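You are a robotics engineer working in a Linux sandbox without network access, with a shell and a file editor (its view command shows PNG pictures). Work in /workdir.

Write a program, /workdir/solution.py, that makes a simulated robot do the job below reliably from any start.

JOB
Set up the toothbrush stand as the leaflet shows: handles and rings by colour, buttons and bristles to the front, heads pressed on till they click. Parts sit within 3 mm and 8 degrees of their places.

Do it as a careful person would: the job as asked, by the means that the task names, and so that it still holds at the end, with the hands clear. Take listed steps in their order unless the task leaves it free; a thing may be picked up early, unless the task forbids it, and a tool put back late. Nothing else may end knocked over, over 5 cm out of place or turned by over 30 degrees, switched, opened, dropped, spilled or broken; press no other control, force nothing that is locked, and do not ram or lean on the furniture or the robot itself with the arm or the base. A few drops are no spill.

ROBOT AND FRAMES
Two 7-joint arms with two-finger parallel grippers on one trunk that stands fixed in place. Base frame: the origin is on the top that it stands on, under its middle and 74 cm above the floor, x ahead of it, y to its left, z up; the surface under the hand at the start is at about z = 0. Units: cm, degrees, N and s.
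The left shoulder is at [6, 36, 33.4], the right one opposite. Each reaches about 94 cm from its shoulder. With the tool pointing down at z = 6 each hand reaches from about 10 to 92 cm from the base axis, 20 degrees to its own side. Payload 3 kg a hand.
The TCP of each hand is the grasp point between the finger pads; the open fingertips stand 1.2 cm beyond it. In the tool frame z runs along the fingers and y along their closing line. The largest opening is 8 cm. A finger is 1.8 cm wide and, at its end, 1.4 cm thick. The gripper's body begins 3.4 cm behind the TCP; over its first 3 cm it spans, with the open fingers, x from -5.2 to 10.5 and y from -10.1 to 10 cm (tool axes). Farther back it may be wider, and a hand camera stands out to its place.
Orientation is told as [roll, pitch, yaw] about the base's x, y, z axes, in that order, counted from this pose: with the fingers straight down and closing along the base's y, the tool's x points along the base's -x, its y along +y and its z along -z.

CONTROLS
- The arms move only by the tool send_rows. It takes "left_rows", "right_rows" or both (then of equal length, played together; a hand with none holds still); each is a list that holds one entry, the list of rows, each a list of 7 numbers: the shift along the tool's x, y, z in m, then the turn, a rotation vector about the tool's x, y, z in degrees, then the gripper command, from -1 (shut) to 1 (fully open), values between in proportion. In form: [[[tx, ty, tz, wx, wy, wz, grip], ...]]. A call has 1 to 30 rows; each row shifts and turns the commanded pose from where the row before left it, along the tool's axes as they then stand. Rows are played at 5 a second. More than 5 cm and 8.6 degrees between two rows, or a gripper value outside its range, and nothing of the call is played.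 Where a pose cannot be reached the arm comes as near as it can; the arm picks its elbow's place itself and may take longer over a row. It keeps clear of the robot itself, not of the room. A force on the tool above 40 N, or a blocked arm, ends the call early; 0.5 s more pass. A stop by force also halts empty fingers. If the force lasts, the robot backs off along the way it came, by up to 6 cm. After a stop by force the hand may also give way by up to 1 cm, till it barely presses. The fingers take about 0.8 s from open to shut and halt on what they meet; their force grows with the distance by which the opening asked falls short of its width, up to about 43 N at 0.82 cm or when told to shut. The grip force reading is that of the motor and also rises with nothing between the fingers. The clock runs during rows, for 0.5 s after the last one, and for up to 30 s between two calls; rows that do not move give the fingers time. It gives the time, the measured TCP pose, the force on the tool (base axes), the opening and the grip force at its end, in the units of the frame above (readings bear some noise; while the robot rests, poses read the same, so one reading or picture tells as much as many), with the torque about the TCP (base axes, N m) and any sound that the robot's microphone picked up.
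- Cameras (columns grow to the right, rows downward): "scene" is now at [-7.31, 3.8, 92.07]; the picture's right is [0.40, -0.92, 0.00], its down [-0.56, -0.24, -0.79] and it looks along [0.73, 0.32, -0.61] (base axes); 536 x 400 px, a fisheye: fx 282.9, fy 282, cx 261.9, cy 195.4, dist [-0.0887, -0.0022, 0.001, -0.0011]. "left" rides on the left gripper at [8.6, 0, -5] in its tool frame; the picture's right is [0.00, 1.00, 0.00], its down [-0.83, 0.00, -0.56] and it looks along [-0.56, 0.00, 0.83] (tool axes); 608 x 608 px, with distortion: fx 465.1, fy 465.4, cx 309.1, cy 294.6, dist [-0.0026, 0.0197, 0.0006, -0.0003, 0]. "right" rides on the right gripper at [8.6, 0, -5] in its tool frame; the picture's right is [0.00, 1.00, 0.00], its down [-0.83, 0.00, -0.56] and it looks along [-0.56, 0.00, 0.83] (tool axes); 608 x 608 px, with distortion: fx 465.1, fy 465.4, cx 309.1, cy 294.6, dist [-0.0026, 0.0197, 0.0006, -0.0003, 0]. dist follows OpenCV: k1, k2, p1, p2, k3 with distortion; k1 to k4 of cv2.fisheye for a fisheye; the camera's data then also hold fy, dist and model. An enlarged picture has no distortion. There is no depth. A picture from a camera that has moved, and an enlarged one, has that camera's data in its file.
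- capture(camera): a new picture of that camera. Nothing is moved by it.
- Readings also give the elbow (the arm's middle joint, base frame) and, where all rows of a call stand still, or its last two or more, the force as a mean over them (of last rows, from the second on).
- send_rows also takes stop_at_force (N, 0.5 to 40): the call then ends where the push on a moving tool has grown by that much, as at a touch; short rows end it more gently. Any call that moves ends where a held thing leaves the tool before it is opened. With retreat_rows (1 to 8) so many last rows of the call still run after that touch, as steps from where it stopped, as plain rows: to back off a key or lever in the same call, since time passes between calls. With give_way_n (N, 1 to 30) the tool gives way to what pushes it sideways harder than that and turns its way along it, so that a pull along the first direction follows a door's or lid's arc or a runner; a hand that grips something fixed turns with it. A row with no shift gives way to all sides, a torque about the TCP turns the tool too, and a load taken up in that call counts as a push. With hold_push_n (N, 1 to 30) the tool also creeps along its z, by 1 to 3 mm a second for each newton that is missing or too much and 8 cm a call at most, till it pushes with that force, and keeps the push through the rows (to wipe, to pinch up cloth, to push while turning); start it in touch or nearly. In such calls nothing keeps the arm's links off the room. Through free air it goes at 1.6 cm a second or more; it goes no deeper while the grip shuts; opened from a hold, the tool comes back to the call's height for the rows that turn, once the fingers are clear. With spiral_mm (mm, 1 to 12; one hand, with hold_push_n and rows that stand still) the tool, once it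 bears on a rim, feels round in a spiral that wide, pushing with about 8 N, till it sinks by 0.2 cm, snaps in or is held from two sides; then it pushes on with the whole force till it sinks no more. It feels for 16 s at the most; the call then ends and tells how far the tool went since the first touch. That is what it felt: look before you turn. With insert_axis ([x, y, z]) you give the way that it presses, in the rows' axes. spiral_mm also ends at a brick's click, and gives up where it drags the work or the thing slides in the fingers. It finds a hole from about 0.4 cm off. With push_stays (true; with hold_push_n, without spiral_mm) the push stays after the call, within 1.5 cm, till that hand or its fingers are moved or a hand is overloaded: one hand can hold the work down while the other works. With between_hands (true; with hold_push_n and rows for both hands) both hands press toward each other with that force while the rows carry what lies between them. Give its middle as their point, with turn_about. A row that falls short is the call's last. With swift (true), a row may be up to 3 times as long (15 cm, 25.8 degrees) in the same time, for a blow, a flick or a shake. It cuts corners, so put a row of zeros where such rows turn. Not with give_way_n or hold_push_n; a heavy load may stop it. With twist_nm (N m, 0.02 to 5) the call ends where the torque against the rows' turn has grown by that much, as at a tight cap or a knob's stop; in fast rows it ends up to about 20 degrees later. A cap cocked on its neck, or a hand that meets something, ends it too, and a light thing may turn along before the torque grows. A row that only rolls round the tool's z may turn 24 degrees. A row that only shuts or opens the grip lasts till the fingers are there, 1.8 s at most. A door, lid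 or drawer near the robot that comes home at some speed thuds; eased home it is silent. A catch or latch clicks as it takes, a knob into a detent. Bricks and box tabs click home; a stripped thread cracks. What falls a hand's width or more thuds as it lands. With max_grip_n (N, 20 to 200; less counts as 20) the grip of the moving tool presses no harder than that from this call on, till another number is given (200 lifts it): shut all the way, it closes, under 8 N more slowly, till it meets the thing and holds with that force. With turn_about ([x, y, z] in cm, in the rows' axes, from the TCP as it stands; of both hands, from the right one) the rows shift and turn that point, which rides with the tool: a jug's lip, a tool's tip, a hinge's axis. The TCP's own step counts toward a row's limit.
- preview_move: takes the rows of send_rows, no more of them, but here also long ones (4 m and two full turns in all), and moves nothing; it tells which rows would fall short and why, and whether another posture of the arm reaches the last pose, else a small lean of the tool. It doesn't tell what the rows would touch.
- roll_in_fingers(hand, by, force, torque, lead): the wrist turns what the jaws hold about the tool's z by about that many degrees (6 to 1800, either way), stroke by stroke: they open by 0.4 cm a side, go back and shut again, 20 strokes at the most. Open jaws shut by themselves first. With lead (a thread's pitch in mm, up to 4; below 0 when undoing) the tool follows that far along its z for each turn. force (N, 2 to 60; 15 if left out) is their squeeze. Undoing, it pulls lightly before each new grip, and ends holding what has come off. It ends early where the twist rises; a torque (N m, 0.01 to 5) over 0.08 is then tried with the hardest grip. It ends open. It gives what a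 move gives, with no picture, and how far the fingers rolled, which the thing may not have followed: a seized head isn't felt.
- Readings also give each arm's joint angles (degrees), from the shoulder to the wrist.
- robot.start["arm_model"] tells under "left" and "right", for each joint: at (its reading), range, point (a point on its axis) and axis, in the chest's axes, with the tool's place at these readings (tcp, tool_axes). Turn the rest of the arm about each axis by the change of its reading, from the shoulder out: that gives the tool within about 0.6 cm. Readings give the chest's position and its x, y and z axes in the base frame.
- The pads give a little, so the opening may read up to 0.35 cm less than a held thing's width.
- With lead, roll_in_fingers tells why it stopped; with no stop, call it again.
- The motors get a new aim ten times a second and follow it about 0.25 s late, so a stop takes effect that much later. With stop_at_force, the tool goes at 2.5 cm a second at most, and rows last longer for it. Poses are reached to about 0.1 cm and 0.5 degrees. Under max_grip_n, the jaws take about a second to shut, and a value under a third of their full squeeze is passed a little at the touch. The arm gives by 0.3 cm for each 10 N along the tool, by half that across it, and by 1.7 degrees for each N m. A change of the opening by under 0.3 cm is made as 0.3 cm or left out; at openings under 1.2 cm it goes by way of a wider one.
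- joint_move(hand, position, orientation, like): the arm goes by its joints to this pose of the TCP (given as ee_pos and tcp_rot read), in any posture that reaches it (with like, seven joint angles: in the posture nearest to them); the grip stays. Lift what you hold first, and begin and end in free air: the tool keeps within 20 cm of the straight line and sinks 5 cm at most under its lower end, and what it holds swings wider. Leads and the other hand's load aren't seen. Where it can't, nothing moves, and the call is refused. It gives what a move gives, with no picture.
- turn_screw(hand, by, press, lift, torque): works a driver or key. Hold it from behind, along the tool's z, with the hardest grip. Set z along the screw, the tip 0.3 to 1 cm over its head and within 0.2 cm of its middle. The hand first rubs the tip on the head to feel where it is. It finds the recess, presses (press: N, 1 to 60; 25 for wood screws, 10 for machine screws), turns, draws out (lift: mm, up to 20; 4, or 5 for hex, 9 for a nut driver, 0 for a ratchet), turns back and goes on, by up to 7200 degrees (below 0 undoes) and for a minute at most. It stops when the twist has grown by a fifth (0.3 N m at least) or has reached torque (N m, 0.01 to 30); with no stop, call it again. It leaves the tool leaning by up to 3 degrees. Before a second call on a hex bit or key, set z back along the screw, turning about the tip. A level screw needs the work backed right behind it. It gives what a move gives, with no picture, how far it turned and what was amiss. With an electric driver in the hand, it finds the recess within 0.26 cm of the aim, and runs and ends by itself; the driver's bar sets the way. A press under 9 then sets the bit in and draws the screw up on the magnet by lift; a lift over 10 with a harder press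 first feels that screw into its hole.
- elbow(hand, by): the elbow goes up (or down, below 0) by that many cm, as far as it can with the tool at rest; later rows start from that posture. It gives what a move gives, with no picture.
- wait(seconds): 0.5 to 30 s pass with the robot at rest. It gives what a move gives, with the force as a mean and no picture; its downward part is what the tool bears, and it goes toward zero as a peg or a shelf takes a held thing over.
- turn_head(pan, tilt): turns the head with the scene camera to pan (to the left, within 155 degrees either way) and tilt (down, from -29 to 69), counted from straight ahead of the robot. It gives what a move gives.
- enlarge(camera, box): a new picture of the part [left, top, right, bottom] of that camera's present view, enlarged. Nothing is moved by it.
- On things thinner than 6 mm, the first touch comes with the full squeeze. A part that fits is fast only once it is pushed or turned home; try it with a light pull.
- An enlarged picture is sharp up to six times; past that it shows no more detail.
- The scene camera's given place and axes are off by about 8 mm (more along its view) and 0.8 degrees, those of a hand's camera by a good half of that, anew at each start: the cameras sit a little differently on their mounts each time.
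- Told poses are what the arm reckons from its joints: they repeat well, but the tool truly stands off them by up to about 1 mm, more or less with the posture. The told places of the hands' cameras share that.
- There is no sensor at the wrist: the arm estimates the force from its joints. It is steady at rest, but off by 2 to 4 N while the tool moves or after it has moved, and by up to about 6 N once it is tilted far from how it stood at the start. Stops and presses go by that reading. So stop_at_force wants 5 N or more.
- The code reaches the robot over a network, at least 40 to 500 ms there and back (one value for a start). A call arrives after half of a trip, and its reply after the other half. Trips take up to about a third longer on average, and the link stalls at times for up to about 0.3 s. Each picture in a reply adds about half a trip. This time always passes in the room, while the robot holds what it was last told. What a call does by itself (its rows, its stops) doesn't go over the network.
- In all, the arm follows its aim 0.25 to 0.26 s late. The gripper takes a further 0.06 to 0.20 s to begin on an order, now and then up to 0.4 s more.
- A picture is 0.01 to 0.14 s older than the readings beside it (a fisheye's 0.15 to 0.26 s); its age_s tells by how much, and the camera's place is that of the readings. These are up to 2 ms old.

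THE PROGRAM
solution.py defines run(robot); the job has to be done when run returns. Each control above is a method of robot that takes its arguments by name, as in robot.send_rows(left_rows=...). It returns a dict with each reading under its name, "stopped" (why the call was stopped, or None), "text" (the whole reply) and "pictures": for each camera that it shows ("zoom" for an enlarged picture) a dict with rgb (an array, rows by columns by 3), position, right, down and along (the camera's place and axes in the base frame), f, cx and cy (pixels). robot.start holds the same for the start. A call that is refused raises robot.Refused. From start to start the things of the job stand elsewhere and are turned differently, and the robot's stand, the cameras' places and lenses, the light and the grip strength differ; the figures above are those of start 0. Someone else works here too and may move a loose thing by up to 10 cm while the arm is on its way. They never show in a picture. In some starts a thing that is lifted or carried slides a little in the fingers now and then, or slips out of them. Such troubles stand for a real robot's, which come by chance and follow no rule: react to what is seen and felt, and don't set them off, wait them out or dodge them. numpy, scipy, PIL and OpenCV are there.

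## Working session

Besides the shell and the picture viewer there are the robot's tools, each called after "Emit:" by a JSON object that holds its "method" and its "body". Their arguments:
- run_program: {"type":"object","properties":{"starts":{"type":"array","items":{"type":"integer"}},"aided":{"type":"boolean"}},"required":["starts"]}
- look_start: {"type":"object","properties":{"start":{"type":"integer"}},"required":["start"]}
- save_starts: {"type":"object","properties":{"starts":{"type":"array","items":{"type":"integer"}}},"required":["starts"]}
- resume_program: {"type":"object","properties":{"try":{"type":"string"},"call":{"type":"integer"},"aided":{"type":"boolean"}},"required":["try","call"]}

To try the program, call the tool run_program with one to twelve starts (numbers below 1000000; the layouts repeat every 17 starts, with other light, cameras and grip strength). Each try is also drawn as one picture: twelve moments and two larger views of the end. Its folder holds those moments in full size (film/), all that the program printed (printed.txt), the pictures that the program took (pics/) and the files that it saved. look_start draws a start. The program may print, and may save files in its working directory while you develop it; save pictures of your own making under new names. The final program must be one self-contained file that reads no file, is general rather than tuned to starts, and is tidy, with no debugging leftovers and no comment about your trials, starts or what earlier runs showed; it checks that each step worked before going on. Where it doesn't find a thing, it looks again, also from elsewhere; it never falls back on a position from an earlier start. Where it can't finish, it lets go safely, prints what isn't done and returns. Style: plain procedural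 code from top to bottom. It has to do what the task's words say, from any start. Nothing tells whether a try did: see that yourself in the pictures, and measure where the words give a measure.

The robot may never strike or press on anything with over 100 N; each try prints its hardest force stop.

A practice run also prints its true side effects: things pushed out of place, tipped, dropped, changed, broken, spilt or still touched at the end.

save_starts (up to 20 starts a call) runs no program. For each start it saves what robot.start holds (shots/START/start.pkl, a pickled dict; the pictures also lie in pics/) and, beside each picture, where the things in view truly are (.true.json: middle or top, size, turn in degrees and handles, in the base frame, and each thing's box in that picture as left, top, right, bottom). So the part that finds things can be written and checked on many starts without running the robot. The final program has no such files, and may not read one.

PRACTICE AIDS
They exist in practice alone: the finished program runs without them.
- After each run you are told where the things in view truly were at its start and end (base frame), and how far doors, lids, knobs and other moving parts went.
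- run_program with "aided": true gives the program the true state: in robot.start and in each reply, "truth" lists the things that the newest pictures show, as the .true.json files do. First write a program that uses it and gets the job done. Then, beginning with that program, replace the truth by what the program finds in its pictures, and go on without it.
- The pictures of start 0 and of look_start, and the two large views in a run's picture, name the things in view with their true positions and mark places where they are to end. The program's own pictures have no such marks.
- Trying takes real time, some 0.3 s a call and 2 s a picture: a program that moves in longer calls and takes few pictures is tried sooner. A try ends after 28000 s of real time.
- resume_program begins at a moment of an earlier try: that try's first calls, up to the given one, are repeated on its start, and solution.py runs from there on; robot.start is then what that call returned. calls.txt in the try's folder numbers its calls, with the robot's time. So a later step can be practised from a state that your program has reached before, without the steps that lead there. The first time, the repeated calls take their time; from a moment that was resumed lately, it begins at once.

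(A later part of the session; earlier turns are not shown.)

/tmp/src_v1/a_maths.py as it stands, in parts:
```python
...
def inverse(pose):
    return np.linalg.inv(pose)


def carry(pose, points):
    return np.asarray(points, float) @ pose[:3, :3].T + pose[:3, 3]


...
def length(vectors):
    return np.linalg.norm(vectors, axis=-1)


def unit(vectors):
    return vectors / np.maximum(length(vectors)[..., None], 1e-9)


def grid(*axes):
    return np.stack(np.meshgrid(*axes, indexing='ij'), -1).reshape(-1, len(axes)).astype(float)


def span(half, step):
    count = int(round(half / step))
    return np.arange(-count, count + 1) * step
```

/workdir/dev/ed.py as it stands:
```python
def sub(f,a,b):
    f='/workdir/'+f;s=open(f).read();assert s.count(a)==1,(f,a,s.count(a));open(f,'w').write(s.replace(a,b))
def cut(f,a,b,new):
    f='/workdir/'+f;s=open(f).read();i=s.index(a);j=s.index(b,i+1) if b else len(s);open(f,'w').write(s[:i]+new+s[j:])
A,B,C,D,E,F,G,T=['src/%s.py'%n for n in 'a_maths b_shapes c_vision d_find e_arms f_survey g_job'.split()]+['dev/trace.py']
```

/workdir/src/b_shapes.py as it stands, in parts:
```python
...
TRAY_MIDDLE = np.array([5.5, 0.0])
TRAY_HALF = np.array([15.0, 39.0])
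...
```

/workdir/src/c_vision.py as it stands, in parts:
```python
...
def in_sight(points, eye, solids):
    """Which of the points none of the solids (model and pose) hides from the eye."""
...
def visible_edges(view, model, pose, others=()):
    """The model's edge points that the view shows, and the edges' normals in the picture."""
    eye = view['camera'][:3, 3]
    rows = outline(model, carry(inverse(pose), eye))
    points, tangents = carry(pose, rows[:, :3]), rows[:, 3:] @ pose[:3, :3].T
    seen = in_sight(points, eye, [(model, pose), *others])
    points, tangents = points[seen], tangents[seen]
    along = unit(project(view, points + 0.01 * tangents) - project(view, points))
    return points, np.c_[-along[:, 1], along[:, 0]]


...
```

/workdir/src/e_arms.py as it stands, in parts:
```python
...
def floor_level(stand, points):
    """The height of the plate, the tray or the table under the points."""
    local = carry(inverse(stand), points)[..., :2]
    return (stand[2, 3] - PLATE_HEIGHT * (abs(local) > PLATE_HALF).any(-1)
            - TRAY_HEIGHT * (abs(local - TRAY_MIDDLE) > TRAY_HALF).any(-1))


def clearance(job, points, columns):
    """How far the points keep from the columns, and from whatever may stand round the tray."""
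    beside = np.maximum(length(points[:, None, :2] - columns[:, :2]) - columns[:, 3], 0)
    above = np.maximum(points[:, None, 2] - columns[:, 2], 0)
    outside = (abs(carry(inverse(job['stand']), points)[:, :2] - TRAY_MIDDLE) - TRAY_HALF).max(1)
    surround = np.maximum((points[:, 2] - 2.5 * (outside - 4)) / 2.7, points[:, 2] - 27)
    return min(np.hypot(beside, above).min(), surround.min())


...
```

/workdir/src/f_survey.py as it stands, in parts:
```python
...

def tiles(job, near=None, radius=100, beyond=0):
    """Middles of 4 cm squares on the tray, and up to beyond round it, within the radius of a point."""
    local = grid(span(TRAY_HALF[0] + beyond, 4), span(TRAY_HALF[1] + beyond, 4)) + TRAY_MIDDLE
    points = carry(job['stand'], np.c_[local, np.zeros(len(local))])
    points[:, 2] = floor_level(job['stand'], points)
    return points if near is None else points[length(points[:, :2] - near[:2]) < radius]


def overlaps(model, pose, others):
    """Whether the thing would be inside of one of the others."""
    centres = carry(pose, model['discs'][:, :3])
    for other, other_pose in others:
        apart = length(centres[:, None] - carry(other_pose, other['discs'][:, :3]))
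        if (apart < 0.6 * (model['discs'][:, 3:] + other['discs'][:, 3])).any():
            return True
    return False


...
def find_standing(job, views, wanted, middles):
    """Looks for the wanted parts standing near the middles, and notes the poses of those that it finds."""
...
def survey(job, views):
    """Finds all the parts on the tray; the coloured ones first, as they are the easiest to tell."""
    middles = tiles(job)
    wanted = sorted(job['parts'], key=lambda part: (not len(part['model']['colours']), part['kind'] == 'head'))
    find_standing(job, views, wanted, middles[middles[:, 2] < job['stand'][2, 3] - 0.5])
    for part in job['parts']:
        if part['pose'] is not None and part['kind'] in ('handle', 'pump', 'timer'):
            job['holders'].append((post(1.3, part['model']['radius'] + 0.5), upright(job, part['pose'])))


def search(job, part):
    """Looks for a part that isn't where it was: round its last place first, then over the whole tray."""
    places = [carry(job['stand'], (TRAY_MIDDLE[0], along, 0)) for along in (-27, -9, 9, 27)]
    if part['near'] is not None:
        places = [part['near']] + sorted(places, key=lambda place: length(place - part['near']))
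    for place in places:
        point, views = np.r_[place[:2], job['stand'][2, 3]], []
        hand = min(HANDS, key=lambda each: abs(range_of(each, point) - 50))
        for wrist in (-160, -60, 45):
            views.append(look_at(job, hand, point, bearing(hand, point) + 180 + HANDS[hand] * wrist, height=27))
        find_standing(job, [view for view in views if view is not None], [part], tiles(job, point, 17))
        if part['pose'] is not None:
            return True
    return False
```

View /workdir/view/a.png

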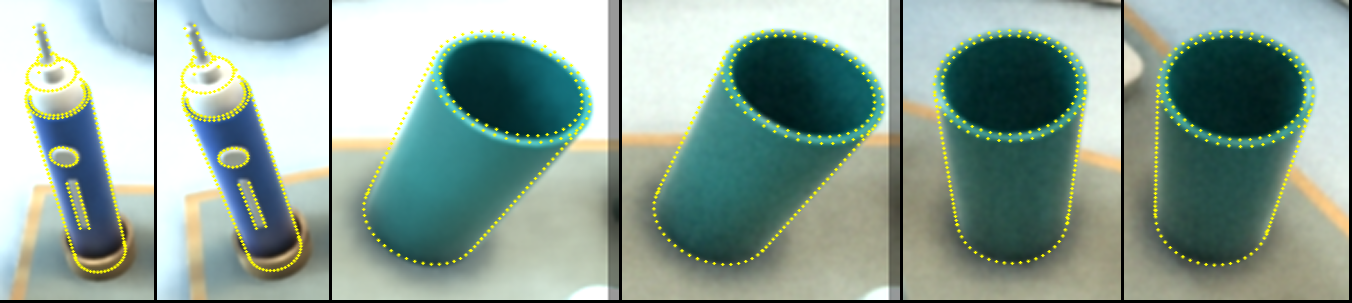

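```bash
cd /workdir && python - <<'EOF'
exec(open('/workdir/dev/ed.py').read())
cut(F,"def tiles(","def overlaps",'''def tiles(job, beyond=0):
    """Middles of 4 cm squares that cover the tray and a border round it."""
    points = grid(span(60 + beyond, 4), span(60 + beyond, 4), [0]) + job['stand'][:3, 3]
    points[:, 2] = floor_level(job['stand'], points)
    return points[off_tray(job, points) < beyond + 1]


''')
sub(F,"find_standing(job, [view for view in views if view is not None], [part], tiles(job, point, 17))",
"middles = tiles(job)\n        find_standing(job, [view for view in views if view is not None], [part], middles[length(middles - point) < 17])")
sub(E,'''def clearance(job''','''def off_tray(job, points):
    """How far the points lie beyond the tray's rim."""
    return (abs(carry(inverse(job['stand']), points)[..., :2] - TRAY_MIDDLE) - TRAY_HALF).max(-1)


def clearance(job''')
sub(E,'''    outside = (abs(carry(inverse(job['stand']), points)[:, :2] - TRAY_MIDDLE) - TRAY_HALF).max(1)
    surround = np.maximum((points[:, 2] - 2.5 * (outside - 4)) / 2.7, points[:, 2] - 27)''',
'''    surround = np.maximum((points[:, 2] - 2.5 * (off_tray(job, points) - 4)) / 2.7, points[:, 2] - 27)''')
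sub(C,'''    seen = in_sight(points, eye, [(model, pose), *others])
    points, tangents''','''    seen = in_sight(points, eye, [(model, pose), *others])
    seen &= abs((unit(points - eye) * unit(tangents)).sum(1)) < 0.97
    points, tangents''')
EOF
export OMP_NUM_THREADS=1 OPENBLAS_NUM_THREADS=1; time python dev/tsurvey.py '01[1235]_*'
```

```text
uns/011_start0 18s | cup true 0.64 false 0.00 | head true 0.53 false 0.00 | cover true 0.52 false 0.00
uns/011_start1 17s | cup true 0.62 false 0.00 | head true 0.55 false 0.00 | cover true 0.55 false 0.00
ns/011_start10 19s | cup true 0.62 false 0.00 | head true 0.52 false 0.00 | cover true 0.62 false 0.00
ns/011_start14 17s | cup true 0.64 false 0.00 | head true 0.47 false 0.00 | cover true 0.46 false 0.00
ns/011_start15 17s | cup true 0.64 false 0.00 | head true 0.47 false 0.00 | cover true 0.56 false 0.00
ns/011_start16 18s | cup true 0.65 false 0.00 | head true 0.49 false 0.00 | cover true 0.58 false 0.00
ns/011_start19 18s | cup true 0.67 false 0.00 | head true 0.44 false 0.00 | cover true 0.54 false 0.00
uns/011_start5 19s | cup true 0.62 false 0.00 | head true 0.56 false 0.00 | cover true 0.63 false 0.00
uns/011_start6 18s | cup true 0.55 false 0.00 | head true 0.46 false 0.26 | cover true 0.50 false 0.00
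uns/011_start7 18s | cup true 0.63 false 0.00 | head true 0.57 false 0.00 | cover true 0.49 false 0.14
uns/012_start0 17s | cup true 0.68 false 0.00 | head true 0.53 false 0.00 | cover true 0.51 false 0.00
uns/013_start0 17s | cup true 0.66 false 0.00 | head true 0.52 false 0.00 | cover true 0.50 false 0.00
ns/013_start14 18s | cup true 0.64 false 0.00 | head true 0.46 false 0.27 | cover true 0.46 false 0.32
uns/015_start0 18s | cup true 0.71 false 0.00 | head true 0.51 false 0.00 | cover true 0.51 false 0.00
015_start10206 18s | cup true 0.65 false 0.00 | head true 0.42 false 0.33 | cover true 0.61 false 0.00
ns/015_start14 19s | cup true 0.62 false 0.00 | head true 0.41 false 0.22 | cover true 0.48 false 0.35
real	2m37.270s
user	4m57.470s
sys	0m1.777s
```

```bash
cd /workdir && ls && wc -l src/*.py && cat build.sh && cat src/a_maths.py src/b_shapes.py
```

```text
__pycache__
build.sh
dev
pics
runs
shots
solution.py
src
start0
view
   73 src/a_maths.py
  192 src/b_shapes.py
  234 src/c_vision.py
  135 src/d_find.py
  253 src/e_arms.py
  158 src/f_survey.py
  296 src/g_job.py
 1341 total
#!/bin/bash
# build.sh [dev files...]  -> solution.py
cd /workdir; cat src/*.py "$@" > solution.py; python -m py_compile solution.py && wc -l solution.py
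"""Sets up the toothbrush stand in the order of its leaflet.

Lengths are in cm and angles in degrees. A pose is a 4 x 4 matrix. The frame of
a part has its origin in the middle of its foot, z along its axis and x to its
front. The frame of the stand lies on its plate, with x to the side of the dots.
"""
import cv2
import numpy as np
from scipy.optimize import least_squares
from scipy.spatial.transform import Rotation

UP = np.array([0.0, 0.0, 1.0])


# ------------------------------------------------------------------ poses

def frame(origin=(0, 0, 0), turn=(0, 0, 0)):
    """The pose with this origin and this rotation vector."""
    pose = np.eye(4)
    pose[:3, :3] = cv2.Rodrigues(np.radians(np.array(turn, float)))[0]
    pose[:3, 3] = origin
    return pose


def inverse(pose):
    return np.linalg.inv(pose)


def carry(pose, points):
    return np.asarray(points, float) @ pose[:3, :3].T + pose[:3, 3]


def moved(pose, by):
    return frame(by) @ pose


def rotation_of(pose):
    return Rotation.from_matrix(pose[:3, :3]).as_rotvec(degrees=True)


def heading(vector):
    return np.degrees(np.arctan2(vector[1], vector[0]))


def direction(angle):
    return np.array([np.cos(np.radians(angle)), np.sin(np.radians(angle)), 0.0])


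def wrap(angle, period=360.0):
    return (angle + period / 2) % period - period / 2


def lean_of(pose):
    return np.degrees(np.arccos(np.clip(pose[2, 2], -1, 1)))


def length(vectors):
    return np.linalg.norm(vectors, axis=-1)


def unit(vectors):
    return vectors / np.maximum(length(vectors)[..., None], 1e-9)


def grid(*axes):
    return np.stack(np.meshgrid(*axes, indexing='ij'), -1).reshape(-1, len(axes)).astype(float)


def span(half, step):
    count = int(round(half / step))
    return np.arange(-count, count + 1) * step


# ------------------------------------------------------------------ the kit

def circle(z, radius, centre=(0, 0)):
    """Points and tangents round a level circle."""
    angles = np.linspace(0, 2 * np.pi, int(np.clip(36 * radius, 14, 44)), endpoint=False)
    cos, sin = np.cos(angles), np.sin(angles)
    return np.c_[centre[0] + radius * cos, centre[1] + radius * sin, z + 0 * cos, -sin, cos, 0 * cos]


def line(start, end):
    """Points and tangents along a straight edge."""
    start, end = np.array(start, float), np.array(end, float)
    count = max(2, int(length(end - start) / 0.3))
    points = start + (np.arange(count)[:, None] + 0.5) / count * (end - start)
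    return np.c_[points, np.tile(unit(end - start), (count, 1))]


def rectangle(z, half, centre=(0, 0)):
    corners = [(centre[0] + a * half[0], centre[1] + b * half[1], z)
               for a, b in ((1, 1), (-1, 1), (-1, -1), (1, -1))]
    return np.vstack([line(corners[i - 1], corners[i]) for i in range(4)])


def placed(pose, rows):
    """Rows of a point and a direction, carried by the pose."""
    return np.c_[carry(pose, rows[:, :3]), rows[:, 3:] @ pose[:3, :3].T]


def turned(outline, circles=(), bands=(), faces=(), solid=None, pose=None):
    """A turned body: its outline of (z, radius), its round edges, its coloured bands and end faces."""
    outline = np.array(outline, float)
    sides = np.vstack([line((z0, r0, 0), (z1, r1, 0))
                       for (z0, r0), (z1, r1) in zip(outline, outline[1:]) if z1 - z0 > 0.25])
    angles = np.linspace(0, 2 * np.pi, 12, endpoint=False)
    outward = np.c_[np.cos(angles), np.sin(angles), 0 * angles]
    patches = []
    for low, high, colour in bands:
        for z in line((0, 0, low), (0, 0, high))[::3, 2]:
            patches.append((colour, np.c_[outward * np.interp(z, *outline.T) + z * UP, outward]))
    for z, radius, colour in faces:
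        patches.append((colour, np.c_[outward * radius + z * UP, np.tile(UP if z else -UP, (12, 1))]))
    return dict(pose=np.eye(4) if pose is None else pose, patches=patches, outline=outline,
                solid=outline if solid is None else np.array(solid, float),
                sides=np.c_[sides[:, :2], sides[:, 4] / sides[:, 3]],
                edges=np.vstack([np.zeros((0, 6))] + [circle(*c) for c in circles]))


def shape(height, radius, bodies=(), edges=(), patches=(), box=None):
    """The model of a thing. Edges are points with tangents, patches points with normals, discs points with radii."""
    edges, patches, discs = [np.zeros((0, 6))] + list(edges), list(patches), [np.zeros((0, 4))]
    if box is not None:
        discs.append(grid([0], np.linspace(-1, 1, 4) * (box[1] - box[0]), np.linspace(0, height, 5), [box[0] + 0.1]))
    for body in bodies:
        heights, radii = body['outline'].T
        levels = np.union1d(heights, np.arange(heights[0], heights[-1], 1.5))
        discs.append(np.c_[carry(body['pose'], levels[:, None] * UP), np.interp(levels, heights, radii)])
        edges.append(placed(body['pose'], body['edges']))
        patches += [(colour, placed(body['pose'], rows)) for colour, rows in body['patches']]
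    return dict(height=height, radius=radius, bodies=list(bodies), box=box,
                edges=np.vstack(edges), discs=np.vstack(discs),
                patches=np.vstack([np.zeros((0, 6))] + [rows for _, rows in patches]),
                colours=np.array([colour for colour, rows in patches for _ in rows]))


def facing_front(z):
    return frame((0, 0, z), (0, 90, 0))


def handle_shape(colour):
    body = turned([(0, 1.35), (11.2, 1.35), (11.21, 1.15), (12.4, 1.07), (12.41, 0.49), (13.2, 0.44),
                   (13.21, 0.2), (15, 0.18)],
                  circles=[(0.07, 1.34), (11.2, 1.33), (11.2, 1.15), (12.4, 1.0), (13.2, 0.4)],
                  bands=[(1.7, 11, colour)])
    button = placed(facing_front(8.97), circle(1.42, 0.59))
    stripe = [line((1.38, y, 3.7), (1.38, y, 7.3)) for y in (-0.22, 0.22)]
    return shape(15, 1.35, [body], edges=[button] + stripe)


def head_shape():
    stem = turned([(0, 0.72), (1.9, 0.71), (3.4, 0.5), (4.8, 0.33), (5.7, 0.33)], circles=[(0.04, 0.71)])
    disc = turned([(-0.37, 0.63), (0.2, 0.63), (0.21, 0.5), (0.9, 0.5)], circles=[(-0.37, 0.62), (0.9, 0.48)],
                  pose=facing_front(6.28))
    tufts = [placed(facing_front(6.28) @ frame(turn=UP * angle), line((0.47, 0, 0.25), (0.47, 0, 0.9)))
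             for angle in np.arange(22.5, 360, 45)]
    return shape(6.9, 0.7, [stem, disc], edges=tufts)


def ring_shape(colour):
    return shape(0.8, 1.0, [turned([(0, 1.0), (0.8, 1.0)], circles=[(0, 1.0), (0.8, 1.0), (0.8, 0.58)],
                                   bands=[(0.25, 0.85, colour)], faces=[(0.8, 0.8, colour), (0, 0.8, colour)])])


def floss_shape():
    sides = [np.c_[grid([0.8 * s], (-1.4, 0, 1.4), (0.7, 1.4, 3.9)), np.tile((s, 0, 0), (9, 1))] for s in (-1, 1)]
    sides += [np.c_[grid([0], [2.1 * s], (0.8, 2.3, 3.8)), np.tile((0, s, 0), (3, 1))] for s in (-1, 1)]
    sides += [np.c_[grid([0], (-1.4, -0.5, 0.5, 1.4), [2.3 + 2.3 * s]), np.tile((0, 0, s), (4, 1))] for s in (-1, 1)]
    return shape(4.6, 2.2, patches=[('pink', rows) for rows in sides], box=np.array([0.79, 2.1, 2.3]))


COLOURS = ('red', 'green', 'blue')

# Middle on the plate, height of the rim, inner and outer radius (for the floss: half sizes).
SOCKETS = {
    'first cup': ((-3.6, -10.5), 0.8, 2.63, 2.90),
    'second cup': ((-3.6, -3.0), 0.8, 2.63, 2.90),
    'floss': ((-3.6, 10.8), 1.4, (0.97, 2.26), (1.19, 2.49)),
    'pump': ((-3.6, 4.2), 1.6, 1.96, 2.23),
    'pot': ((2.6, 11.5), 1.4, 1.71, 1.98),
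    'timer': ((2.6, 6.4), 1.6, 1.21, 1.48),
    'red': ((2.6, -11.0), 2.4, 1.505, 1.77),
    'green': ((2.6, -5.0), 2.4, 1.505, 1.77),
    'blue': ((2.6, 1.0), 2.4, 1.505, 1.77),
}
PLATE_HALF = np.array([7.0, 14.5])
PLATE_HEIGHT = 1.4
TRAY_MIDDLE = np.array([5.5, 0.0])
TRAY_HALF = np.array([15.0, 39.0])
TRAY_HEIGHT = 0.9


def rim_edges(name):
    centre, z, *sizes = SOCKETS[name]
    return np.vstack([(rectangle if name == 'floss' else circle)(z, size, centre) for size in sizes])


def post(height, radius):
    """A solid that takes the room of a socket or a holder."""
    if np.ndim(radius):
        return shape(height, radius[1], box=np.array([*radius, height / 2]))
    return shape(height, radius, [turned([(0, radius), (height, radius)])])


POSTS = {name: post(z, outer) for name, (_, z, _, outer) in SOCKETS.items()}

SHAPES = {
    'stand': shape(2.4, 15.0, edges=[rim_edges(name) for name in SOCKETS]),
    'cup': shape(8.5, 2.85, [turned(
        [(0, 2.45), (8.5, 2.85)], circles=[(0.08, 2.43), (8.46, 2.83), (8.48, 2.54)],
        bands=[(1, 8.4, 'teal')], faces=[(8.5, 2.0, 'teal'), (0, 1.6, 'teal')])]),
    'floss': floss_shape(),
    'pump': shape(13.6, 1.8, [turned(
        [(0, 1.82), (11.05, 1.81), (12.8, 1.57), (13.6, 1.13)],
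        circles=[(0.2, 1.79), (2.1, 1.81), (2.95, 1.81), (9.5, 1.81), (10.52, 1.81), (11.03, 1.79), (13.6, 1.1)],
        bands=[(2.2, 2.9, 'purple'), (9.7, 10.4, 'purple'), (11.2, 13.4, 'purple')], faces=[(13.6, 0.6, 'purple')])]),
    'pot': shape(6.4, 1.6, [turned(
        [(0, 1.56), (5.2, 1.56), (5.21, 1.6), (6.4, 1.6)],
        circles=[(0.12, 1.54), (1.61, 1.57), (1.94, 1.57), (4.6, 1.57), (4.96, 1.57), (5.2, 1.6), (6.34, 1.59)],
        bands=[(0.4, 1.4, 'yellow'), (2.0, 3.2, 'yellow')], faces=[(0, 1.0, 'yellow')])]),
    'timer': shape(8.6, 1.05, [
        turned([(0, 1.05), (1.9, 1.05)], circles=[(0.05, 1.03), (1.88, 1.03)],
               bands=[(1.0, 1.9, 'orange')], faces=[(0, 0.6, 'orange')]),
        turned([(1.9, 0.7), (3.2, 0.68), (4.3, 0.1), (5.4, 0.68), (6.7, 0.7)]),
        turned([(6.7, 1.01), (8.6, 1.03)], circles=[(6.7, 1.01), (8.56, 1.03)],
               bands=[(6.9, 8.5, 'orange')], faces=[(8.6, 0.6, 'orange')])]),
    'head': head_shape(),
    'cover': shape(10.0, 1.45, [turned(
        [(0, 1.45), (9.5, 1.44), (10, 1.33)], circles=[(0, 1.45), (9.52, 1.43), (10, 1.33)],
        solid=[(9.5, 1.42), (10, 1.33)])]),
    **{colour + ' handle': handle_shape(colour) for colour in COLOURS},
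    **{colour + ' ring': ring_shape(colour) for colour in COLOURS},
}

BRISTLES = dict(SHAPES['head'], bodies=SHAPES['head']['bodies'][1:],
                edges=SHAPES['head']['edges'][SHAPES['head']['edges'][:, 2] > 5])

# Hue, its tolerance, and the least saturation, in a picture where the plate has PLATE_TINT.
HUES = {
    'red': (4, 12, 0.36), 'orange': (25, 9, 0.58), 'yellow': (48, 11, 0.52), 'green': (122, 28, 0.24),
    'teal': (174, 18, 0.27), 'blue': (218, 15, 0.24), 'purple': (272, 26, 0.25), 'pink': (347, 15, 0.22),
}
PLATE_TINT = np.array([1.066, 1.016, 0.918])

# For each kind: heights at which it may be gripped (the best first), its width there, how far it
# slides into or onto its place, and the height of that place on the handle that carries it.
KINDS = {
    'cup': dict(grips=(7.0, 7.6), width=5.65, entry=0.8),
    'floss': dict(grips=(3.6, 4.2), width=4.2, entry=1.4),
    'pump': dict(grips=(10.9,), width=3.6, entry=1.6),
    'pot': dict(grips=(5.3, 5.9), width=3.2, entry=1.4),
    'timer': dict(grips=(7.6, 8.1), width=2.1, entry=1.6),
    'handle': dict(grips=(11.85,), width=2.7, entry=2.4),
    'ring': dict(grips=(1.35,), width=2.0, entry=2.6, seat=12.4),
    'head': dict(grips=(3.9,), width=1.25, entry=1.8, seat=13.2),
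    'cover': dict(grips=(8.4, 9.3), width=2.9, entry=8.9, seat=11.2),
}

# The leaflet's steps: the part's kind and the socket that it goes into or above.
STEPS = ([('cup', 'first cup'), ('cup', 'second cup')]
         + [(kind, kind) for kind in ('floss', 'pump', 'pot', 'timer')]
         + [(kind, colour) for kind in ('handle', 'ring', 'head', 'cover') for colour in COLOURS])
```

```bash
cd /workdir && cat src/c_vision.py src/d_find.py
```

```text
# ------------------------------------------------------------------ pictures

def make_view(picture, mount=None, balance=1.0, tool=None, opening=8.0):
    """A picture without distortion, with its edge directions; the fingers are masked out."""
    lens = np.array([[picture['f'], 0, picture['cx']], [0, picture.get('fy', picture['f']), picture['cy']], [0, 0, 1]])
    rgb = np.asarray(picture['rgb'], np.float32)
    size = rgb.shape[1::-1]
    if 'dist' in picture:
        maps = cv2.initUndistortRectifyMap(lens, np.array(picture['dist'], float), None, lens, size, cv2.CV_32FC1)
        rgb = np.clip(cv2.remap(rgb, *maps, cv2.INTER_CUBIC, borderMode=cv2.BORDER_REPLICATE), 0, 255)
    told = np.eye(4)
    told[:3] = np.array([picture[key] for key in ('right', 'down', 'along', 'position')], float).T
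    tone = cv2.GaussianBlur(rgb, (0, 0), 0.8) + 25
    view = dict(lens=lens, told=told, camera=told if mount is None else told @ mount, tone=tone, tints={},
                hsv=cv2.cvtColor(cv2.GaussianBlur(rgb, (0, 0), 1.2) * np.float32(balance) / 255, cv2.COLOR_RGB2HSV))
    clear = np.zeros(rgb.shape[:2], np.float32)
    clear[5:-5, 5:-5] = 1
    if tool is not None:
        for side in (-1, 1):
            corners = [(x, side * (opening / 2 + y), z) for x in (-1.0, 1.0)
                       for y, z in ((-0.08, 1.35), (1.6, 1.35), (-0.08, -0.7), (3.2, -1.8), (1.0, -3.4), (3.2, -3.4))]
            cv2.fillConvexPoly(clear, cv2.convexHull(project(view, carry(tool, corners)).astype(np.int32)), 0)
    dx, dy = (cv2.Sobel(np.log(tone), cv2.CV_32F, *order, scale=1 / 8) for order in ((1, 0), (0, 1)))
    xx, yy, xy = (cv2.GaussianBlur(product.sum(2), (0, 0), 0.8) for product in (dx * dx, dy * dy, dx * dy))
    view['noise'] = float(np.sqrt(np.percentile(xx + yy, 35)))
    scale = clear / (xx + yy + (3 * view['noise']) ** 2 + 0.004 ** 2)
    view['flow'] = np.dstack([(xx - yy) * scale, 2 * xy * scale, clear])
    return view


def project(view, points):
    local = (points - view['camera'][:3, 3]) @ view['camera'][:3, :3]
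    return pixels(view, local)


def pixels(view, local):
    lens = view['lens']
    return local[..., :2] / np.maximum(local[..., 2:], 0.5) * lens.diagonal()[:2] + lens[:2, 2]


def sample(image, places):
    """The picture's values at a 2-D array of pixel places; zero outside of it."""
    if not places.size:
        return np.zeros(places.shape[:2] + image.shape[2:], np.float32)
    return cv2.remap(image, np.clip(places, -9, 3000).astype(np.float32), None, cv2.INTER_LINEAR)


def tint(view, colour):
    """How well each pixel has this colour, from 0 to 1."""
    if colour not in view['tints']:
        hue, tolerance, saturation = HUES[colour]
        hsv = view['hsv']
        view['tints'][colour] = (np.clip((tolerance - abs(wrap(hsv[..., 0] - hue))) / 6 + 0.5, 0, 1)
                                 * np.clip((hsv[..., 1] - saturation) / 0.12 + 0.5, 0, 1) * view['flow'][..., 2])
    return view['tints'][colour]


# ------------------------------------------------------------------ what a model looks like

def hidden(model, pose, points, eye):
    """Which of the points the model hides from the eye."""
    result = np.zeros(len(points), bool)
    if model['box'] is not None:
        into = inverse(pose @ frame(UP * model['box'][2]))
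        start, ray = carry(into, points), carry(into, eye) - carry(into, points) + 1e-9
        ends = np.stack([(side * (model['box'] - 0.15) - start) / ray for side in (-1, 1)])
        result |= np.maximum(ends.min(0).max(1), 0) < ends.max(0).min(1)
    for body in model['bodies']:
        into = inverse(pose @ body['pose'])
        start, ray = carry(into, points), carry(into, eye) - carry(into, points) + 1e-9
        heights, radii = body['solid'].T
        square = (ray[:, :2] ** 2).sum(1)
        nearest = -(start[:, :2] * ray[:, :2]).sum(1) / square
        half = np.sqrt(np.maximum(nearest ** 2 - ((start[:, :2] ** 2).sum(1) - radii.max() ** 2) / square, 0))
        ends = (np.array([[heights[0] + 0.03], [heights[-1] - 0.06]]) - start[:, 2]) / ray[:, 2]
        first = np.maximum(np.maximum(nearest - half, ends.min(0)), 0)
        last = np.minimum(np.minimum(nearest + half, ends.max(0)), 1)
        steps = first[:, None] + (last - first)[:, None] * np.linspace(0.04, 0.96, 10)
        along = start[:, None] + steps[..., None] * ray[:, None]
        inside = length(along[..., :2]) < np.interp(along[..., 2], heights, radii) - 0.05
        result |= (last > first) & inside.any(1)
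    return result


def outline(model, eye):
    """Points and tangents of the model's outline, in its own frame, as seen from the eye."""
    rows = [model['edges']]
    for body in model['bodies']:
        x, y, z = carry(inverse(body['pose']), eye)
        height, radius, slope = body['sides'].T
        cosine = (radius + slope * (z - height)) / max(np.hypot(x, y), 1e-6)
        height, radius, slope, cosine = (values[abs(cosine) < 0.95] for values in (height, radius, slope, cosine))
        for side in (-1, 1):
            angle = np.arctan2(y, x) + side * np.arccos(cosine)
            outward = np.c_[np.cos(angle), np.sin(angle), 0 * angle]
            rows.append(placed(body['pose'], np.c_[outward * radius[:, None] + UP * height[:, None],
                                                   outward * slope[:, None] + UP]))
    if model['box'] is not None:
        rounding = 0.3
        core, middle = model['box'] - rounding, UP * model['box'][2]
        for along in np.eye(3):
            first, second = np.roll(along, 1), np.roll(along, 2)
            for a, b in ((1, 1), (-1, 1), (-1, -1), (1, -1)):
                corner = middle + core * (a * first + b * second)
                normal = unit(np.cross(along, eye - corner))
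                normal *= np.sign(normal @ (a * first + b * second))
                if min(a * normal @ first, b * normal @ second) >= 0:
                    rows.append(line(*(corner + rounding * normal + end * core * along for end in (-1, 1))))
    return np.vstack(rows)


def in_sight(points, eye, solids):
    """Which of the points none of the solids (model and pose) hides from the eye."""
    seen, rays = np.ones(len(points), bool), unit(points - eye)
    for model, pose in solids:
        centres = carry(pose, model['discs'][:, :3]) - eye
        if ((centres ** 2).sum(1) - (rays @ centres.T) ** 2 < model['discs'][:, 3] ** 2 + 1).any():
            seen &= ~hidden(model, pose, points, eye)
    return seen


def visible_edges(view, model, pose, others=()):
    """The model's edge points that the view shows, and the edges' normals in the picture."""
    eye = view['camera'][:3, 3]
    rows = outline(model, carry(inverse(pose), eye))
    points, tangents = carry(pose, rows[:, :3]), rows[:, 3:] @ pose[:3, :3].T
    seen = in_sight(points, eye, [(model, pose), *others])
    seen &= abs((unit(points - eye) * unit(tangents)).sum(1)) < 0.97
    points, tangents = points[seen], tangents[seen]
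    along = unit(project(view, points + 0.01 * tangents) - project(view, points))
    return points, np.c_[-along[:, 1], along[:, 0]]


def visible_patches(view, model, pose, others=()):
    eye = view['camera'][:3, 3]
    points, normals = carry(pose, model['patches'][:, :3]), model['patches'][:, 3:] @ pose[:3, :3].T
    seen = ((unit(eye - points) * normals).sum(1) > 0.25) & in_sight(points, eye, [(model, pose), *others])
    return points[seen], model['colours'][seen]


# ------------------------------------------------------------------ finding models in pictures

def changes_of(deltas, pivot):
    """Rigid motions from rows of a shift and a rotation vector, both in the pivot's frame."""
    motions = np.tile(np.eye(4), (len(deltas), 1, 1))
    motions[:, :3, :3] = Rotation.from_rotvec(deltas[:, 3:], degrees=True).as_matrix()
    motions[:, :3, 3] = deltas[:, :3]
    return pivot @ motions @ inverse(pivot)


def evidence(views, model, pose, changes, others=(), stride=1):
    """For each change of the pose: how well the edges agree, and how well the colours do."""
    edge, edges, colour, colours = np.zeros((4, len(changes)))
    for view in views:
        into = (inverse(view['camera']) @ changes).astype(np.float32)

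        def places(points):
            return pixels(view, points.astype(np.float32) @ into[:, :3, :3].transpose(0, 2, 1) + into[:, None, :3, 3])

        points, normals = (rows[::stride] for rows in visible_edges(view, model, pose, others))
        flow = sample(view['flow'], places(points))
        edge += flow[..., 0] @ (normals[:, 0] ** 2 - normals[:, 1] ** 2) + flow[..., 1] @ (2 * normals.prod(1))
        edges += flow[..., 2].sum(1)
        points, names = (rows[::stride] for rows in visible_patches(view, model, pose, others))
        for name in set(names):
            where = places(points[names == name])
            colour += sample(tint(view, name), where).sum(1)
            colours += sample(view['flow'], where)[..., 2].sum(1)
    return edge / np.maximum(edges + 12 / stride, 55 / stride), (colour + 0.5) / (colours + 0.5)


def rate(views, model, pose, changes=np.eye(4)[None], others=(), stride=1):
    edge, colour = evidence(views, model, pose, changes, others, stride)
    return edge * np.clip(colour / 0.5, 0.1, 1)


def climb(views, model, pose, spread, pivot=None, others=(), rounds=5, doubt=0.0):
    """Improves a pose by ever smaller random changes within the spread (shift and turn); doubt holds it back."""
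    random, best = np.random.default_rng(0), np.zeros(6)
    pivot = frame(pose[:3, 3]) if pivot is None else pivot
    for scale in 0.6 ** np.arange(rounds):
        shares = best + random.uniform(-scale, scale, (400, 6)) * (np.arange(400) > 0)[:, None] * (np.array(spread) > 0.03)
        changes = changes_of(shares * spread, pivot)
        ratings = rate(views, model, changes[0] @ pose, changes @ inverse(changes[0]), others, stride=2)
        best = shares[np.argmax(ratings - doubt * (shares ** 2).sum(1))]
    return changes_of(best[None] * spread, pivot)[0] @ pose


def difference(pose, expected, pivot):
    """The shift and the turn, in the pivot's frame, that take the expected pose to this one."""
    offset = inverse(pivot) @ pose @ inverse(expected) @ pivot
    return np.r_[offset[:3, 3], rotation_of(offset)]


def nearest_edges(view, places, normals, reach):
    """Distances along the normals to the picture's edges, and where there is one."""
    steps = np.arange(-reach - 1, reach + 1.01, 0.5)
    across = places[:, None] + steps[:, None] * normals[:, None]
    profile = sum(sample(view['tone'], across + k * normals[:, None, ::-1] * (1, -1)) for k in (-1.5, 0, 1.5))
    profile /= profile.mean(1, keepdims=True) + 1
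    slope, steps = length(profile[:, 2:] - profile[:, :-2]), steps[1:-1]
    peaks = (slope[:, 1:-1] >= slope[:, :-2]) & (slope[:, 1:-1] > slope[:, 2:])
    merit = peaks * np.sqrt(slope[:, 1:-1]) * np.exp(-0.7 * (steps[1:-1] / reach) ** 2)
    best, rows = merit.argmax(1) + 1, np.arange(len(places))
    before, peak, after = (slope[rows, best + k] for k in (-1, 0, 1))
    found = (merit.max(1) > 0) & (peak > 1.5 * view['noise'])
    found &= sample(view['flow'], across[:, [0, -1]])[..., 2].min(1) > 0.99
    return steps[best] + 0.25 * (before - after) / np.minimum(before - 2 * peak + after, -1e-6), found


def fit(views, model, pose, expected, sigma, pivot=None, others=()):
    """Fits the model's edges to the pictures. The pose is expected within sigma (shift and turn)."""
    pivot = frame(expected[:3, 3]) if pivot is None else pivot
    delta = difference(pose, expected, pivot)
    for reach in (4, 3, 2, 1.5):
        changes = changes_of(delta + np.r_[np.zeros((1, 6)), np.eye(6) * 0.01], pivot)
        pose = changes[0] @ expected
        slopes, gaps = [np.zeros((0, 6))], [np.zeros(0)]
        for view in views:
            points, normals = visible_edges(view, model, pose, others)
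            if len(points):
                places = np.array([project(view, carry(change @ inverse(changes[0]), points)) for change in changes])
                distance, found = nearest_edges(view, places[0], normals, reach)
                slopes.append((((places[1:] - places[0]) * normals).sum(2).T / 0.01)[found])
                gaps.append(distance[found])
        slopes, gaps, step = np.vstack(slopes), np.concatenate(gaps), np.zeros(6)
        for _ in range(6):
            weighted = slopes.T * 0.5 / (1 + ((gaps - slopes @ step) / (0.35 * reach)) ** 2)
            step = np.linalg.solve(weighted @ slopes + np.diag(1 / np.square(sigma)),
                                   weighted @ gaps - delta / np.square(sigma))
        delta = delta + step
    return changes_of(delta[None], pivot)[0] @ expected


def shifts_of(offsets):
    changes = np.tile(np.eye(4), (len(offsets), 1, 1))
    changes[:, :offsets.shape[1], 3] = offsets
    return changes


def pixel_size(view, point):
    return length(view['camera'][:3, 3] - point) / view['lens'][0, 0]


def find_stand(view, near, half):
    """The stand's pose within half of a point, from the rims of its round sockets, and its rating."""
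    step = 2.0 * pixel_size(view, near)
    axis, margin = span(half + 13, step), int(13 / step)
    offsets = shifts_of(grid(axis, axis))
    slack = np.ones((2 * int(0.4 / step) + 1,) * 2, np.uint8)
    maps = []
    for name, (centre, z, inner, outer) in SOCKETS.items():
        if name != 'floss':
            rim = shape(z, outer, edges=[circle(z, inner)[::2], circle(z, outer)[1::2]])
            found = np.concatenate([rate([view], rim, frame(near), part) for part in np.array_split(offsets, 8)])
            maps.append((centre, cv2.dilate(found.reshape(len(axis), -1).astype(np.float32), slack)))
    best, count = (-1, None), len(axis) - 2 * margin
    for yaw in range(0, 360, 2):
        total = 0
        for centre, found in maps:
            row, column = margin + np.round(carry(frame(turn=UP * yaw), (*centre, 0))[:2] / step).astype(int)
            total = total + found[row:row + count, column:column + count]
        total = cv2.blur(total, (3, 3))
        row, column = np.unravel_index(total.argmax(), total.shape)
        if total.max() > best[0]:
            best = total.max(), frame(near + (axis[margin + row], axis[margin + column], 0), UP * yaw)
    poses = []
    for height in span(1.2, 0.6):
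        ray = view['camera'][:3, 3] - best[1][:3, 3]
        pose = climb([view], SHAPES['stand'], moved(best[1], ray / ray[2] * height), (0.4, 0.4, 0.3, 0, 0, 1.5))
        poses.append(fit([view], SHAPES['stand'], pose, pose, (1, 1, 1, 1, 1, 2)))
    ratings = [rate([view], SHAPES['stand'], pose)[0] for pose in poses]
    return poses[int(np.argmax(ratings))], max(ratings)


def calibrate(views, poses):
    """The camera's true place on its mount, and the stand's pose, from the stand's pose in each view."""
    corners = np.array([(*centre, z) for centre, z, _, _ in SOCKETS.values()])
    seen = [project(view, carry(pose, corners)) for view, pose in zip(views, poses)]
    shown = [sample(view['flow'], places[None])[0, :, 2] for view, places in zip(views, seen)]

    def misses(values):
        mount, stand = frame(values[:3], values[3:6]), frame(values[6:9], UP * values[9])
        return np.concatenate([((pixels(view, carry(inverse(view['told'] @ mount) @ stand, corners)) - places)
                                * weight[:, None]).ravel() for view, places, weight in zip(views, seen, shown)])

    start = np.r_[np.zeros(6), poses[0][:3, 3], heading(poses[0][:3, 0])]
    values = least_squares(lambda v: np.r_[misses(v), v[:6] * 2], start, loss='soft_l1').x
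    return frame(values[:3], values[3:6]), frame(values[6:9], UP * values[9]), float(np.std(misses(values)))


def sweep(views, model, attitudes, middles, half=2.0):
    """The best pose in each square round the middles, for each attitude: a list of (rating, pose), best first."""
    found = []
    rough = shifts_of(grid(span(half, 0.5), span(half, 0.5)))
    for middle in middles:
        useful = showing(views, model, moved(attitudes[0], middle))
        if not useful:
            continue
        step = 2.2 * min(pixel_size(view, middle) for view in useful)
        for attitude in attitudes:
            pose = moved(attitude, middle)
            changes = shifts_of(grid(span(half, step), span(half, step)))
            if len(model['colours']):
                coloured = rough[evidence(useful, model, pose, rough, stride=3)[1] > 0.3, :2, 3]
                if not len(coloured):
                    continue
                changes = changes[(abs(changes[:, None, :2, 3] - coloured).max(2) < 0.5).any(1)]
            ratings = rate(useful, model, pose, changes, stride=3)
            found.append((ratings.max(), changes[ratings.argmax()] @ pose))
    return sorted(found, key=lambda entry: -entry[0])


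def shows(view, point, margin=0):
    column, row = project(view, np.asarray(point, float))
    height, width = view['flow'].shape[:2]
    return margin < column < width - margin and margin < row < height - margin


def showing(views, model, pose):
    """The views that show all of the thing from nearby."""
    ends = carry(pose, [(0, 0, 0), (0, 0, model['height'])])
    return [view for view in views
            if all(shows(view, end, 12) for end in ends) and length(view['camera'][:2, 3] - ends[0, :2]) < 42]


def white_balance(views, stand):
    """The gains that give the stand's plate its usual tint."""
    points = carry(stand, grid([-0.1], (-8, -2, 2.5, 8.5), [0]))
    colours = np.vstack([sample(view['tone'], project(view, points)[None])[0] - 25 for view in views])
    plate = np.median(colours[colours.min(1) > 0], axis=0)
    return PLATE_TINT * plate.mean() / plate


def locate(views, model, expected, tight, loose, pivot=None, others=(), doubt=0.01):
    """The model's pose and rating: within the tight spread of the expected pose, unless the loose one fits better."""
    pivot, results = frame(expected[:3, 3]) if pivot is None else pivot, []
    for spread, rounds in ((np.array(tight), 4), (np.array(loose), 7)):
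        pose = climb(views, model, expected, 2 * spread, pivot, others, rounds, 4 * doubt)
        pose = fit(views, model, pose, expected, spread, pivot, others)
        results.append((pose, rate(views, model, pose, others=others)[0]))
    margin = 0.05 + doubt * ((difference(pose, expected, pivot) / loose) ** 2).sum()
    return results[int(results[1][1] > results[0][1] + margin)]


def find_button(views, colour, pose, others):
    """How far a handle is turned from the pose: to where its white marks show, else to a side that is unseen."""
    angles = span(177, 3)
    normals = np.array([direction(angle) for angle in angles])
    points = carry(pose, [1.38 * normals + z * UP for z in (10.6, 9.1, 7.95, 6.5)])
    score = -abs(angles) / 1000
    for view in views:
        eye, places = view['camera'][:3, 3], project(view, points)
        seen = (in_sight(points.reshape(-1, 3), eye, others).reshape(4, -1) * sample(view['flow'], places)[..., 2]).min(0)
        seen *= np.clip((normals @ unit(carry(inverse(pose), eye) * (1, 1, 0)) - 0.4) / 0.25, 0, 1)
        hue, saturation = view['hsv'][..., 0], view['hsv'][..., 1]
        above, button, between, stripe = sample(saturation * np.cos(np.radians(hue - HUES[colour][0])), places)
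        paler = np.clip((np.minimum(above, between) - button) / 0.2, 0, 1) + np.clip((between - stripe) / 0.3, 0, 1)
        score += sum(np.roll(seen * (paler - 0.7), shift) for shift in range(-3, 4)) / 7
    return angles[score.argmax()]


def find_bristles(views, pose, others):
    """How far a head is turned from the pose."""
    coarse, fine = span(165, 15), span(6, 3)
    changes = changes_of(np.outer(fine, (0, 0, 0, 0, 0, 1)), pose)
    ratings = np.concatenate([rate(views, BRISTLES, pose @ frame(turn=UP * angle), changes, others) for angle in coarse])
    angles = grid(coarse, fine).sum(1)
    return angles[np.argmax(ratings - 0.1 * np.minimum(abs(angles) / 20, 1))]
```

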